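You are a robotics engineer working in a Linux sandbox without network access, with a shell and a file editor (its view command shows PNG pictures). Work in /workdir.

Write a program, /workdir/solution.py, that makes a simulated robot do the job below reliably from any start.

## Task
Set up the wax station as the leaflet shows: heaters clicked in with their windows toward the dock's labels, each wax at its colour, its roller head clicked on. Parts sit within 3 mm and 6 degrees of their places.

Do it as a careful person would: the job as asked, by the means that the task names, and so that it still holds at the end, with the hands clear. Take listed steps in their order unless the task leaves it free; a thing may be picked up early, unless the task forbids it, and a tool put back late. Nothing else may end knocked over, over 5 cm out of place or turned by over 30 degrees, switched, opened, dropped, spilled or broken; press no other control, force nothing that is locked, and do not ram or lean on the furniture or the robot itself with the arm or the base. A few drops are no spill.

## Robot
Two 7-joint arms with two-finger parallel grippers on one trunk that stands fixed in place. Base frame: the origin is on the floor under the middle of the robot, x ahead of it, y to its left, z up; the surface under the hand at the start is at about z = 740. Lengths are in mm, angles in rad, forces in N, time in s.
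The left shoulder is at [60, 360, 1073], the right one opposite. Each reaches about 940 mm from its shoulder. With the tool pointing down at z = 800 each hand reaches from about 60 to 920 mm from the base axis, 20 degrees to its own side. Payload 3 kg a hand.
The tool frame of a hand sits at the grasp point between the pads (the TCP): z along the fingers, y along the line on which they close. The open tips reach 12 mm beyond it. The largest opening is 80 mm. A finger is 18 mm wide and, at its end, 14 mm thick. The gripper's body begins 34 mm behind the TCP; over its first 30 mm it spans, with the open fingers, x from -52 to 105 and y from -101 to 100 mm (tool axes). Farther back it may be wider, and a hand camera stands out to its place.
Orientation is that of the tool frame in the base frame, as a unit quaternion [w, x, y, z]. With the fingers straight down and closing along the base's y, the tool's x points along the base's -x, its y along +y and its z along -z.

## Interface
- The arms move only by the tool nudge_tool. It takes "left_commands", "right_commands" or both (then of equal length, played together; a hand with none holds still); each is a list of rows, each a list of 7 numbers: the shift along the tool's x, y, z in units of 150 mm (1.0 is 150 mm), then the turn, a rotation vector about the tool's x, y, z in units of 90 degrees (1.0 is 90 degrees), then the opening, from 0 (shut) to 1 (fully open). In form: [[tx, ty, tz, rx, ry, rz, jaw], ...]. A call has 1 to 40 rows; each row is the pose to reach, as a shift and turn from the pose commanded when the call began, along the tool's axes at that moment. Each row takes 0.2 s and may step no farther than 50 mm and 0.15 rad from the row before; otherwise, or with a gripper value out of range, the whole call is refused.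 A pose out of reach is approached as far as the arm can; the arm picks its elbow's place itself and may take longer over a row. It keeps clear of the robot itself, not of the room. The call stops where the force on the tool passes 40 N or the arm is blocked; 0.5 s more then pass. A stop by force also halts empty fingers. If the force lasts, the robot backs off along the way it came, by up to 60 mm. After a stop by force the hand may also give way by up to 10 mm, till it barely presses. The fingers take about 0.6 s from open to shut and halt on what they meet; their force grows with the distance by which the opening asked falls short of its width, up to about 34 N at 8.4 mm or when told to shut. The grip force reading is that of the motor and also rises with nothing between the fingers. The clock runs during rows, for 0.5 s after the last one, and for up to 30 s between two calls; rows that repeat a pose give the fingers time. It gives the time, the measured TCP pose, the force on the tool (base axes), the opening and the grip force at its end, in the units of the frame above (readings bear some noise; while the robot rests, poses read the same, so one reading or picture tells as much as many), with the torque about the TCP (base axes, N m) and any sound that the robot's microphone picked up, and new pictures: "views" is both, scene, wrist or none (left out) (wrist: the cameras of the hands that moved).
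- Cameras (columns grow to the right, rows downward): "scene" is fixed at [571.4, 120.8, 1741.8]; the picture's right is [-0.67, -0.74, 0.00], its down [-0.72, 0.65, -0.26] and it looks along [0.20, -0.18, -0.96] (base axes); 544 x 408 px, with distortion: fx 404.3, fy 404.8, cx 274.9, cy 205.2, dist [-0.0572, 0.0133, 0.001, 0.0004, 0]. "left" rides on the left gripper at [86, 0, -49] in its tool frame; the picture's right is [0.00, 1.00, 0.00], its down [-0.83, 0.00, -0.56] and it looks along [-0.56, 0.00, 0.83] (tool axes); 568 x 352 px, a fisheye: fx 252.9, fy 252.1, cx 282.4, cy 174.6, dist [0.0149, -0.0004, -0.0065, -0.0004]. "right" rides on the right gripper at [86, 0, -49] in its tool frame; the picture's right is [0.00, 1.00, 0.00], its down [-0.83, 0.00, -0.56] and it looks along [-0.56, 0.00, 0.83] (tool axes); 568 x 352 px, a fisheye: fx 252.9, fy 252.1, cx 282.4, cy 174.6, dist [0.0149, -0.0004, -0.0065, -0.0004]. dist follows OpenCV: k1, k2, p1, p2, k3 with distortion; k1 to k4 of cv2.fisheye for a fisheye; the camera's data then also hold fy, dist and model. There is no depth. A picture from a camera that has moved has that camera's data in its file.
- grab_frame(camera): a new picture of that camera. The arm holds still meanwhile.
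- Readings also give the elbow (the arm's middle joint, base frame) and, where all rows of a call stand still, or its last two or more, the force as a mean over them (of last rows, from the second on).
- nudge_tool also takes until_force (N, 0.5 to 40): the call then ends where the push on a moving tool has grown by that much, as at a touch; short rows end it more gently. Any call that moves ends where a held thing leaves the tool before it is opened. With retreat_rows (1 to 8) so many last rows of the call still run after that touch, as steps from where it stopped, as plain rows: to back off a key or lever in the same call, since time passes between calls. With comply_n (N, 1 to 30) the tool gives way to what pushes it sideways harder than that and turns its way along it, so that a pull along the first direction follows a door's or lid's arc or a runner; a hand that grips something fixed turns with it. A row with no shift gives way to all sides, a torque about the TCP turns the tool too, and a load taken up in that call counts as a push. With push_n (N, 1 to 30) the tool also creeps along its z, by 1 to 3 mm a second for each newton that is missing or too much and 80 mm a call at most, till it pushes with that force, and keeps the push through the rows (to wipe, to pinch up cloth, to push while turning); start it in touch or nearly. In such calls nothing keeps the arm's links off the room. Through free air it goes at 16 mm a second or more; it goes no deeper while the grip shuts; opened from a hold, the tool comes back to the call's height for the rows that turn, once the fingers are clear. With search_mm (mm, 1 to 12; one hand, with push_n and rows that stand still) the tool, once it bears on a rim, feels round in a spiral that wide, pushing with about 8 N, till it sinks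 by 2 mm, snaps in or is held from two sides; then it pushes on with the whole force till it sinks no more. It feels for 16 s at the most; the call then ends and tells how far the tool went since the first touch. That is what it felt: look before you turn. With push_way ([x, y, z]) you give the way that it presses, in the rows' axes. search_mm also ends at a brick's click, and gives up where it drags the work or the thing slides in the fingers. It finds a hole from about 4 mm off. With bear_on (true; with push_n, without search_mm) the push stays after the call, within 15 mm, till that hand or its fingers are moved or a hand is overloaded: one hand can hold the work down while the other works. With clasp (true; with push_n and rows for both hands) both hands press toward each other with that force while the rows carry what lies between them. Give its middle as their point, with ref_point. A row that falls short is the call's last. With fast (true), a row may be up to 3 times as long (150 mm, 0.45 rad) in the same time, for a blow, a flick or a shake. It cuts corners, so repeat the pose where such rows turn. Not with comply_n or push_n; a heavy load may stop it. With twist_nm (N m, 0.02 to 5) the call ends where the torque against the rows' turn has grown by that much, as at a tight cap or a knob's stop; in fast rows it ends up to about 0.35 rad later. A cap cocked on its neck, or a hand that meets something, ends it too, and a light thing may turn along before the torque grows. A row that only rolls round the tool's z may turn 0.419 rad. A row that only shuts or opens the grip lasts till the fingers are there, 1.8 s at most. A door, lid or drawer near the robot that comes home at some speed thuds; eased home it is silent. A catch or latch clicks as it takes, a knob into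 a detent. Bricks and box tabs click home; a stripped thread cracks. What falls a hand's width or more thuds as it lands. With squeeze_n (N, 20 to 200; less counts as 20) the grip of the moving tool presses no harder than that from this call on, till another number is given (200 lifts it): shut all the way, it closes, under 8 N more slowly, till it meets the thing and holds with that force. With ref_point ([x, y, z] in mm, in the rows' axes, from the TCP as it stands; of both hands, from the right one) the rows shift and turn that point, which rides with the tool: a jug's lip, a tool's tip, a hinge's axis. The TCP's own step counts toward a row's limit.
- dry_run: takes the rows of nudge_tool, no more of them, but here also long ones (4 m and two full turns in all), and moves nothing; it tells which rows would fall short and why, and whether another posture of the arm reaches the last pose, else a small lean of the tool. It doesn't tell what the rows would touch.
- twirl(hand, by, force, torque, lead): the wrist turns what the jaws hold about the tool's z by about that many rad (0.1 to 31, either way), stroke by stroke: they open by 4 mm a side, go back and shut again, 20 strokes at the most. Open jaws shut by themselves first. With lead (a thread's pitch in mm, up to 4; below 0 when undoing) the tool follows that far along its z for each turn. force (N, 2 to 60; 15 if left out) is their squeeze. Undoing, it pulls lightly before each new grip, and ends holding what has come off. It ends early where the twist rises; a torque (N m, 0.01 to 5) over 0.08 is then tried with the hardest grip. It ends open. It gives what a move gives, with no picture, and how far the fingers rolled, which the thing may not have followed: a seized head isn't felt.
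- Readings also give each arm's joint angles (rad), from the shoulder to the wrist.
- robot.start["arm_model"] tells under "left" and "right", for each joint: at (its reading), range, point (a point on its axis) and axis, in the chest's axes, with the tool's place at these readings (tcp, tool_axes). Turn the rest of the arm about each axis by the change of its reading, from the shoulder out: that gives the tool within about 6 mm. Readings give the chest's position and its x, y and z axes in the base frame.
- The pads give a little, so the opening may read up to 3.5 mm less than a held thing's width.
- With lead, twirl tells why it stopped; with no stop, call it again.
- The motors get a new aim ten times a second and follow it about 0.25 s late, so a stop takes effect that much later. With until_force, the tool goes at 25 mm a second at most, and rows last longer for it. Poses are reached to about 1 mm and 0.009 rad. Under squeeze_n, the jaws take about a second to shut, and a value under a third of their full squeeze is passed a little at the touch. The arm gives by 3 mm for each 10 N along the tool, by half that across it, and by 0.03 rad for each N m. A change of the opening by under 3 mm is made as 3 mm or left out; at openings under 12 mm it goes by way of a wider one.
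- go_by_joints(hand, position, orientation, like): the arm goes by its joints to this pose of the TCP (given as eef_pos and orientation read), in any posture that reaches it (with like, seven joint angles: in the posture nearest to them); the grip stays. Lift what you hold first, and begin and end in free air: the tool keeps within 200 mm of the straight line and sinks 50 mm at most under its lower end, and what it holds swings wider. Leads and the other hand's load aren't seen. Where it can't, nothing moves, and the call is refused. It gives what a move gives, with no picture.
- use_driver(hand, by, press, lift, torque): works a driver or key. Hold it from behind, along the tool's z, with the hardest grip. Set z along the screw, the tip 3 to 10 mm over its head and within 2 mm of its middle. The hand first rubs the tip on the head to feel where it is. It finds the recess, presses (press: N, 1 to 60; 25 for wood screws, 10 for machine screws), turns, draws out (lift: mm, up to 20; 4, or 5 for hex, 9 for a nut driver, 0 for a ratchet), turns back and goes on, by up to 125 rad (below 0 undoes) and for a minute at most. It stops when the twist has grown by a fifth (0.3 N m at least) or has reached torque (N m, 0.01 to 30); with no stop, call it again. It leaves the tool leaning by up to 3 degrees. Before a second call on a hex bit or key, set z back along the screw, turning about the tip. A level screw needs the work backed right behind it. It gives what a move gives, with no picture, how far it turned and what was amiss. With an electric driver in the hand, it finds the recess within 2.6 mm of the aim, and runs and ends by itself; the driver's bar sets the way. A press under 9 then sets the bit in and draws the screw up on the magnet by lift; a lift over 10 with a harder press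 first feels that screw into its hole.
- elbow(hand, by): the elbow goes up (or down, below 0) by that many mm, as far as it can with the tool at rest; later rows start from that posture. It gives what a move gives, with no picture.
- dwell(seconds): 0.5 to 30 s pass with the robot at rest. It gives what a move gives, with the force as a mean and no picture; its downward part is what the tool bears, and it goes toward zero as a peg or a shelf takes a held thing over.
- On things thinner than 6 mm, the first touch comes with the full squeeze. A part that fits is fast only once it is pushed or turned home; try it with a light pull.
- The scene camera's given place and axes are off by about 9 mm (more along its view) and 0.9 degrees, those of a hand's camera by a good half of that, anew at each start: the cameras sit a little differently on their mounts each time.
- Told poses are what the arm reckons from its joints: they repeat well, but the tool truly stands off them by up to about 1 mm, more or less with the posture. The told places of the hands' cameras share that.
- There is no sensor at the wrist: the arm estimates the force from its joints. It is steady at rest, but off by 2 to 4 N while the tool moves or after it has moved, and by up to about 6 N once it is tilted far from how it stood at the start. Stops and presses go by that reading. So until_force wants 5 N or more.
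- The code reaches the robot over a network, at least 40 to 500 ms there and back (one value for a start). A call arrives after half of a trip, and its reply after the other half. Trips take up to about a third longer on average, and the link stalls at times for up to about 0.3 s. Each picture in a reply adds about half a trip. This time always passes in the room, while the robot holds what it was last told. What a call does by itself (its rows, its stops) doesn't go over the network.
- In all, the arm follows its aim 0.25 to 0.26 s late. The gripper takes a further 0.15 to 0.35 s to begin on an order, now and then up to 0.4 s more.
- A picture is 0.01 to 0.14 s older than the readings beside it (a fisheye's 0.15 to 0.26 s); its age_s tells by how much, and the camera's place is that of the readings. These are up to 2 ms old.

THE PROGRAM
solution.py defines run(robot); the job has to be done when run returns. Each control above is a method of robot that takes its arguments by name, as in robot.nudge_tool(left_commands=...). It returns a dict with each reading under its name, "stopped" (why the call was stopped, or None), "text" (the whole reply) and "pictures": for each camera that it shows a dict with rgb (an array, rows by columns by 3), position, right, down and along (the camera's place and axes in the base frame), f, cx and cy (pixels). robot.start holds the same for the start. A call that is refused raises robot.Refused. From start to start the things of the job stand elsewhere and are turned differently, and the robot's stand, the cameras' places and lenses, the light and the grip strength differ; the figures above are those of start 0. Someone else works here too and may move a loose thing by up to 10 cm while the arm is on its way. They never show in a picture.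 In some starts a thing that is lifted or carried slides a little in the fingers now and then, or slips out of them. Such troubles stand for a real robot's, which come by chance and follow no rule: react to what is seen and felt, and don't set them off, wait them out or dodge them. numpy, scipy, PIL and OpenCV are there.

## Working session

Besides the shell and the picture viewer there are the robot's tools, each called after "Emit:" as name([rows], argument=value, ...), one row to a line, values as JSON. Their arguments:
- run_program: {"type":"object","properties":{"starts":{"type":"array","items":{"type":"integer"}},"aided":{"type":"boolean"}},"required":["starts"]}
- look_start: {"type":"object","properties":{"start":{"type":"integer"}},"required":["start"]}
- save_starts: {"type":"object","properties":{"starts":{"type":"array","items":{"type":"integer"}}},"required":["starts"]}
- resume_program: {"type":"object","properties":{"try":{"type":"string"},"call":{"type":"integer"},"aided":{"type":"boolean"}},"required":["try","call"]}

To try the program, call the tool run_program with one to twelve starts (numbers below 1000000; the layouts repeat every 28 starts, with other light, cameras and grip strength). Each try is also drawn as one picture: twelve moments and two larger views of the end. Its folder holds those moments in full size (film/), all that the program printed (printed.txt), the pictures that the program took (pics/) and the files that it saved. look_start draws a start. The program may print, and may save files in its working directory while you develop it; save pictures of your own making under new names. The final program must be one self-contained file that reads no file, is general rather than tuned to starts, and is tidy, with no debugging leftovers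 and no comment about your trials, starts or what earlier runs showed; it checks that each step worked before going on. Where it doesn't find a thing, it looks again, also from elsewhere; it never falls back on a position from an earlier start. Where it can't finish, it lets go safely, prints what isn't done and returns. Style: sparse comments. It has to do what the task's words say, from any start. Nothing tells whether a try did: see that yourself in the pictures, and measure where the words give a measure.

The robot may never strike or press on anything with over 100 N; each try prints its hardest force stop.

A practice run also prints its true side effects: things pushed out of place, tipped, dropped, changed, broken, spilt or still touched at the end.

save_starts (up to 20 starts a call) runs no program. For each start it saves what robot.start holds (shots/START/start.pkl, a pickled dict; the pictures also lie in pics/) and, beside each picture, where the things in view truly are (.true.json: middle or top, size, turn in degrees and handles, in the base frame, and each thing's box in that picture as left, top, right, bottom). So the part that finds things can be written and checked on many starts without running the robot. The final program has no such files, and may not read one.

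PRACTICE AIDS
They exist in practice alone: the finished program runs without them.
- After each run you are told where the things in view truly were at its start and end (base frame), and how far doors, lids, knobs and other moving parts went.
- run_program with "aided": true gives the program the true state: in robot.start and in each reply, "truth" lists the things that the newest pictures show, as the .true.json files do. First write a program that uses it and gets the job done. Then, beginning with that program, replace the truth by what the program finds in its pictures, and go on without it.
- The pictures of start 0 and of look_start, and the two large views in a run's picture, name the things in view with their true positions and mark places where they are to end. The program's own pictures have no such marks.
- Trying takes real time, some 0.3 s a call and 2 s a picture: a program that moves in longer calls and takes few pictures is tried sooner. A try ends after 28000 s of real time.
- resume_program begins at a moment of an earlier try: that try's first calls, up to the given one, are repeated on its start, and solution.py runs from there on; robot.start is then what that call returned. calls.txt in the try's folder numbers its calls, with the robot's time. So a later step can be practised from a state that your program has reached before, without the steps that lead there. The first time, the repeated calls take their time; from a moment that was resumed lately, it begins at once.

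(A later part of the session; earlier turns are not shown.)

View /tmp/all451.png

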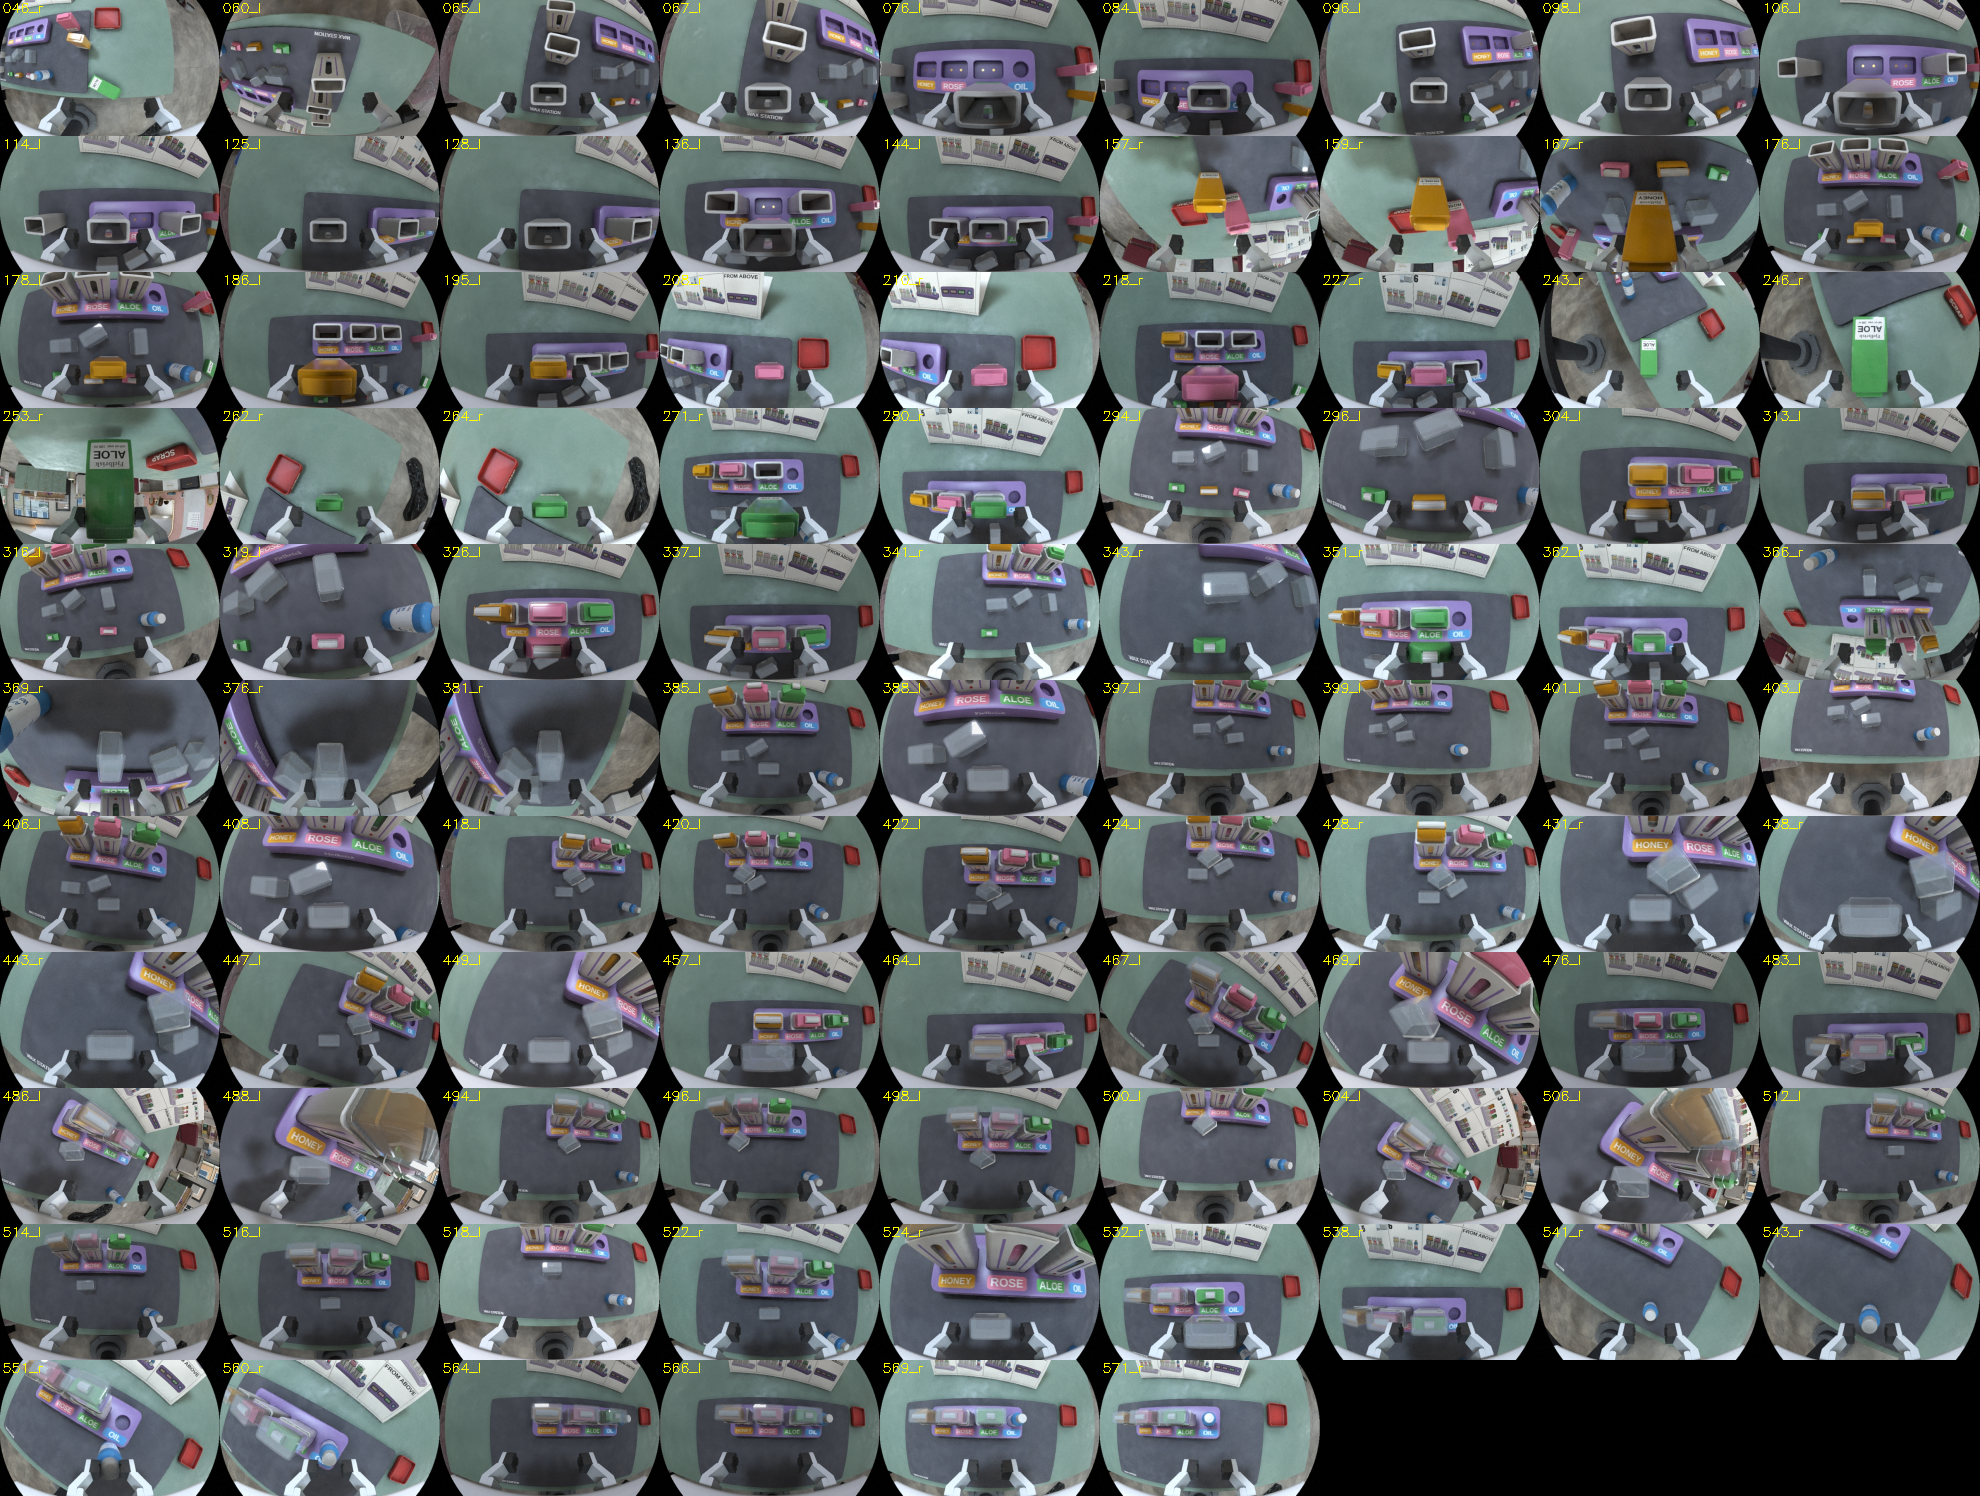

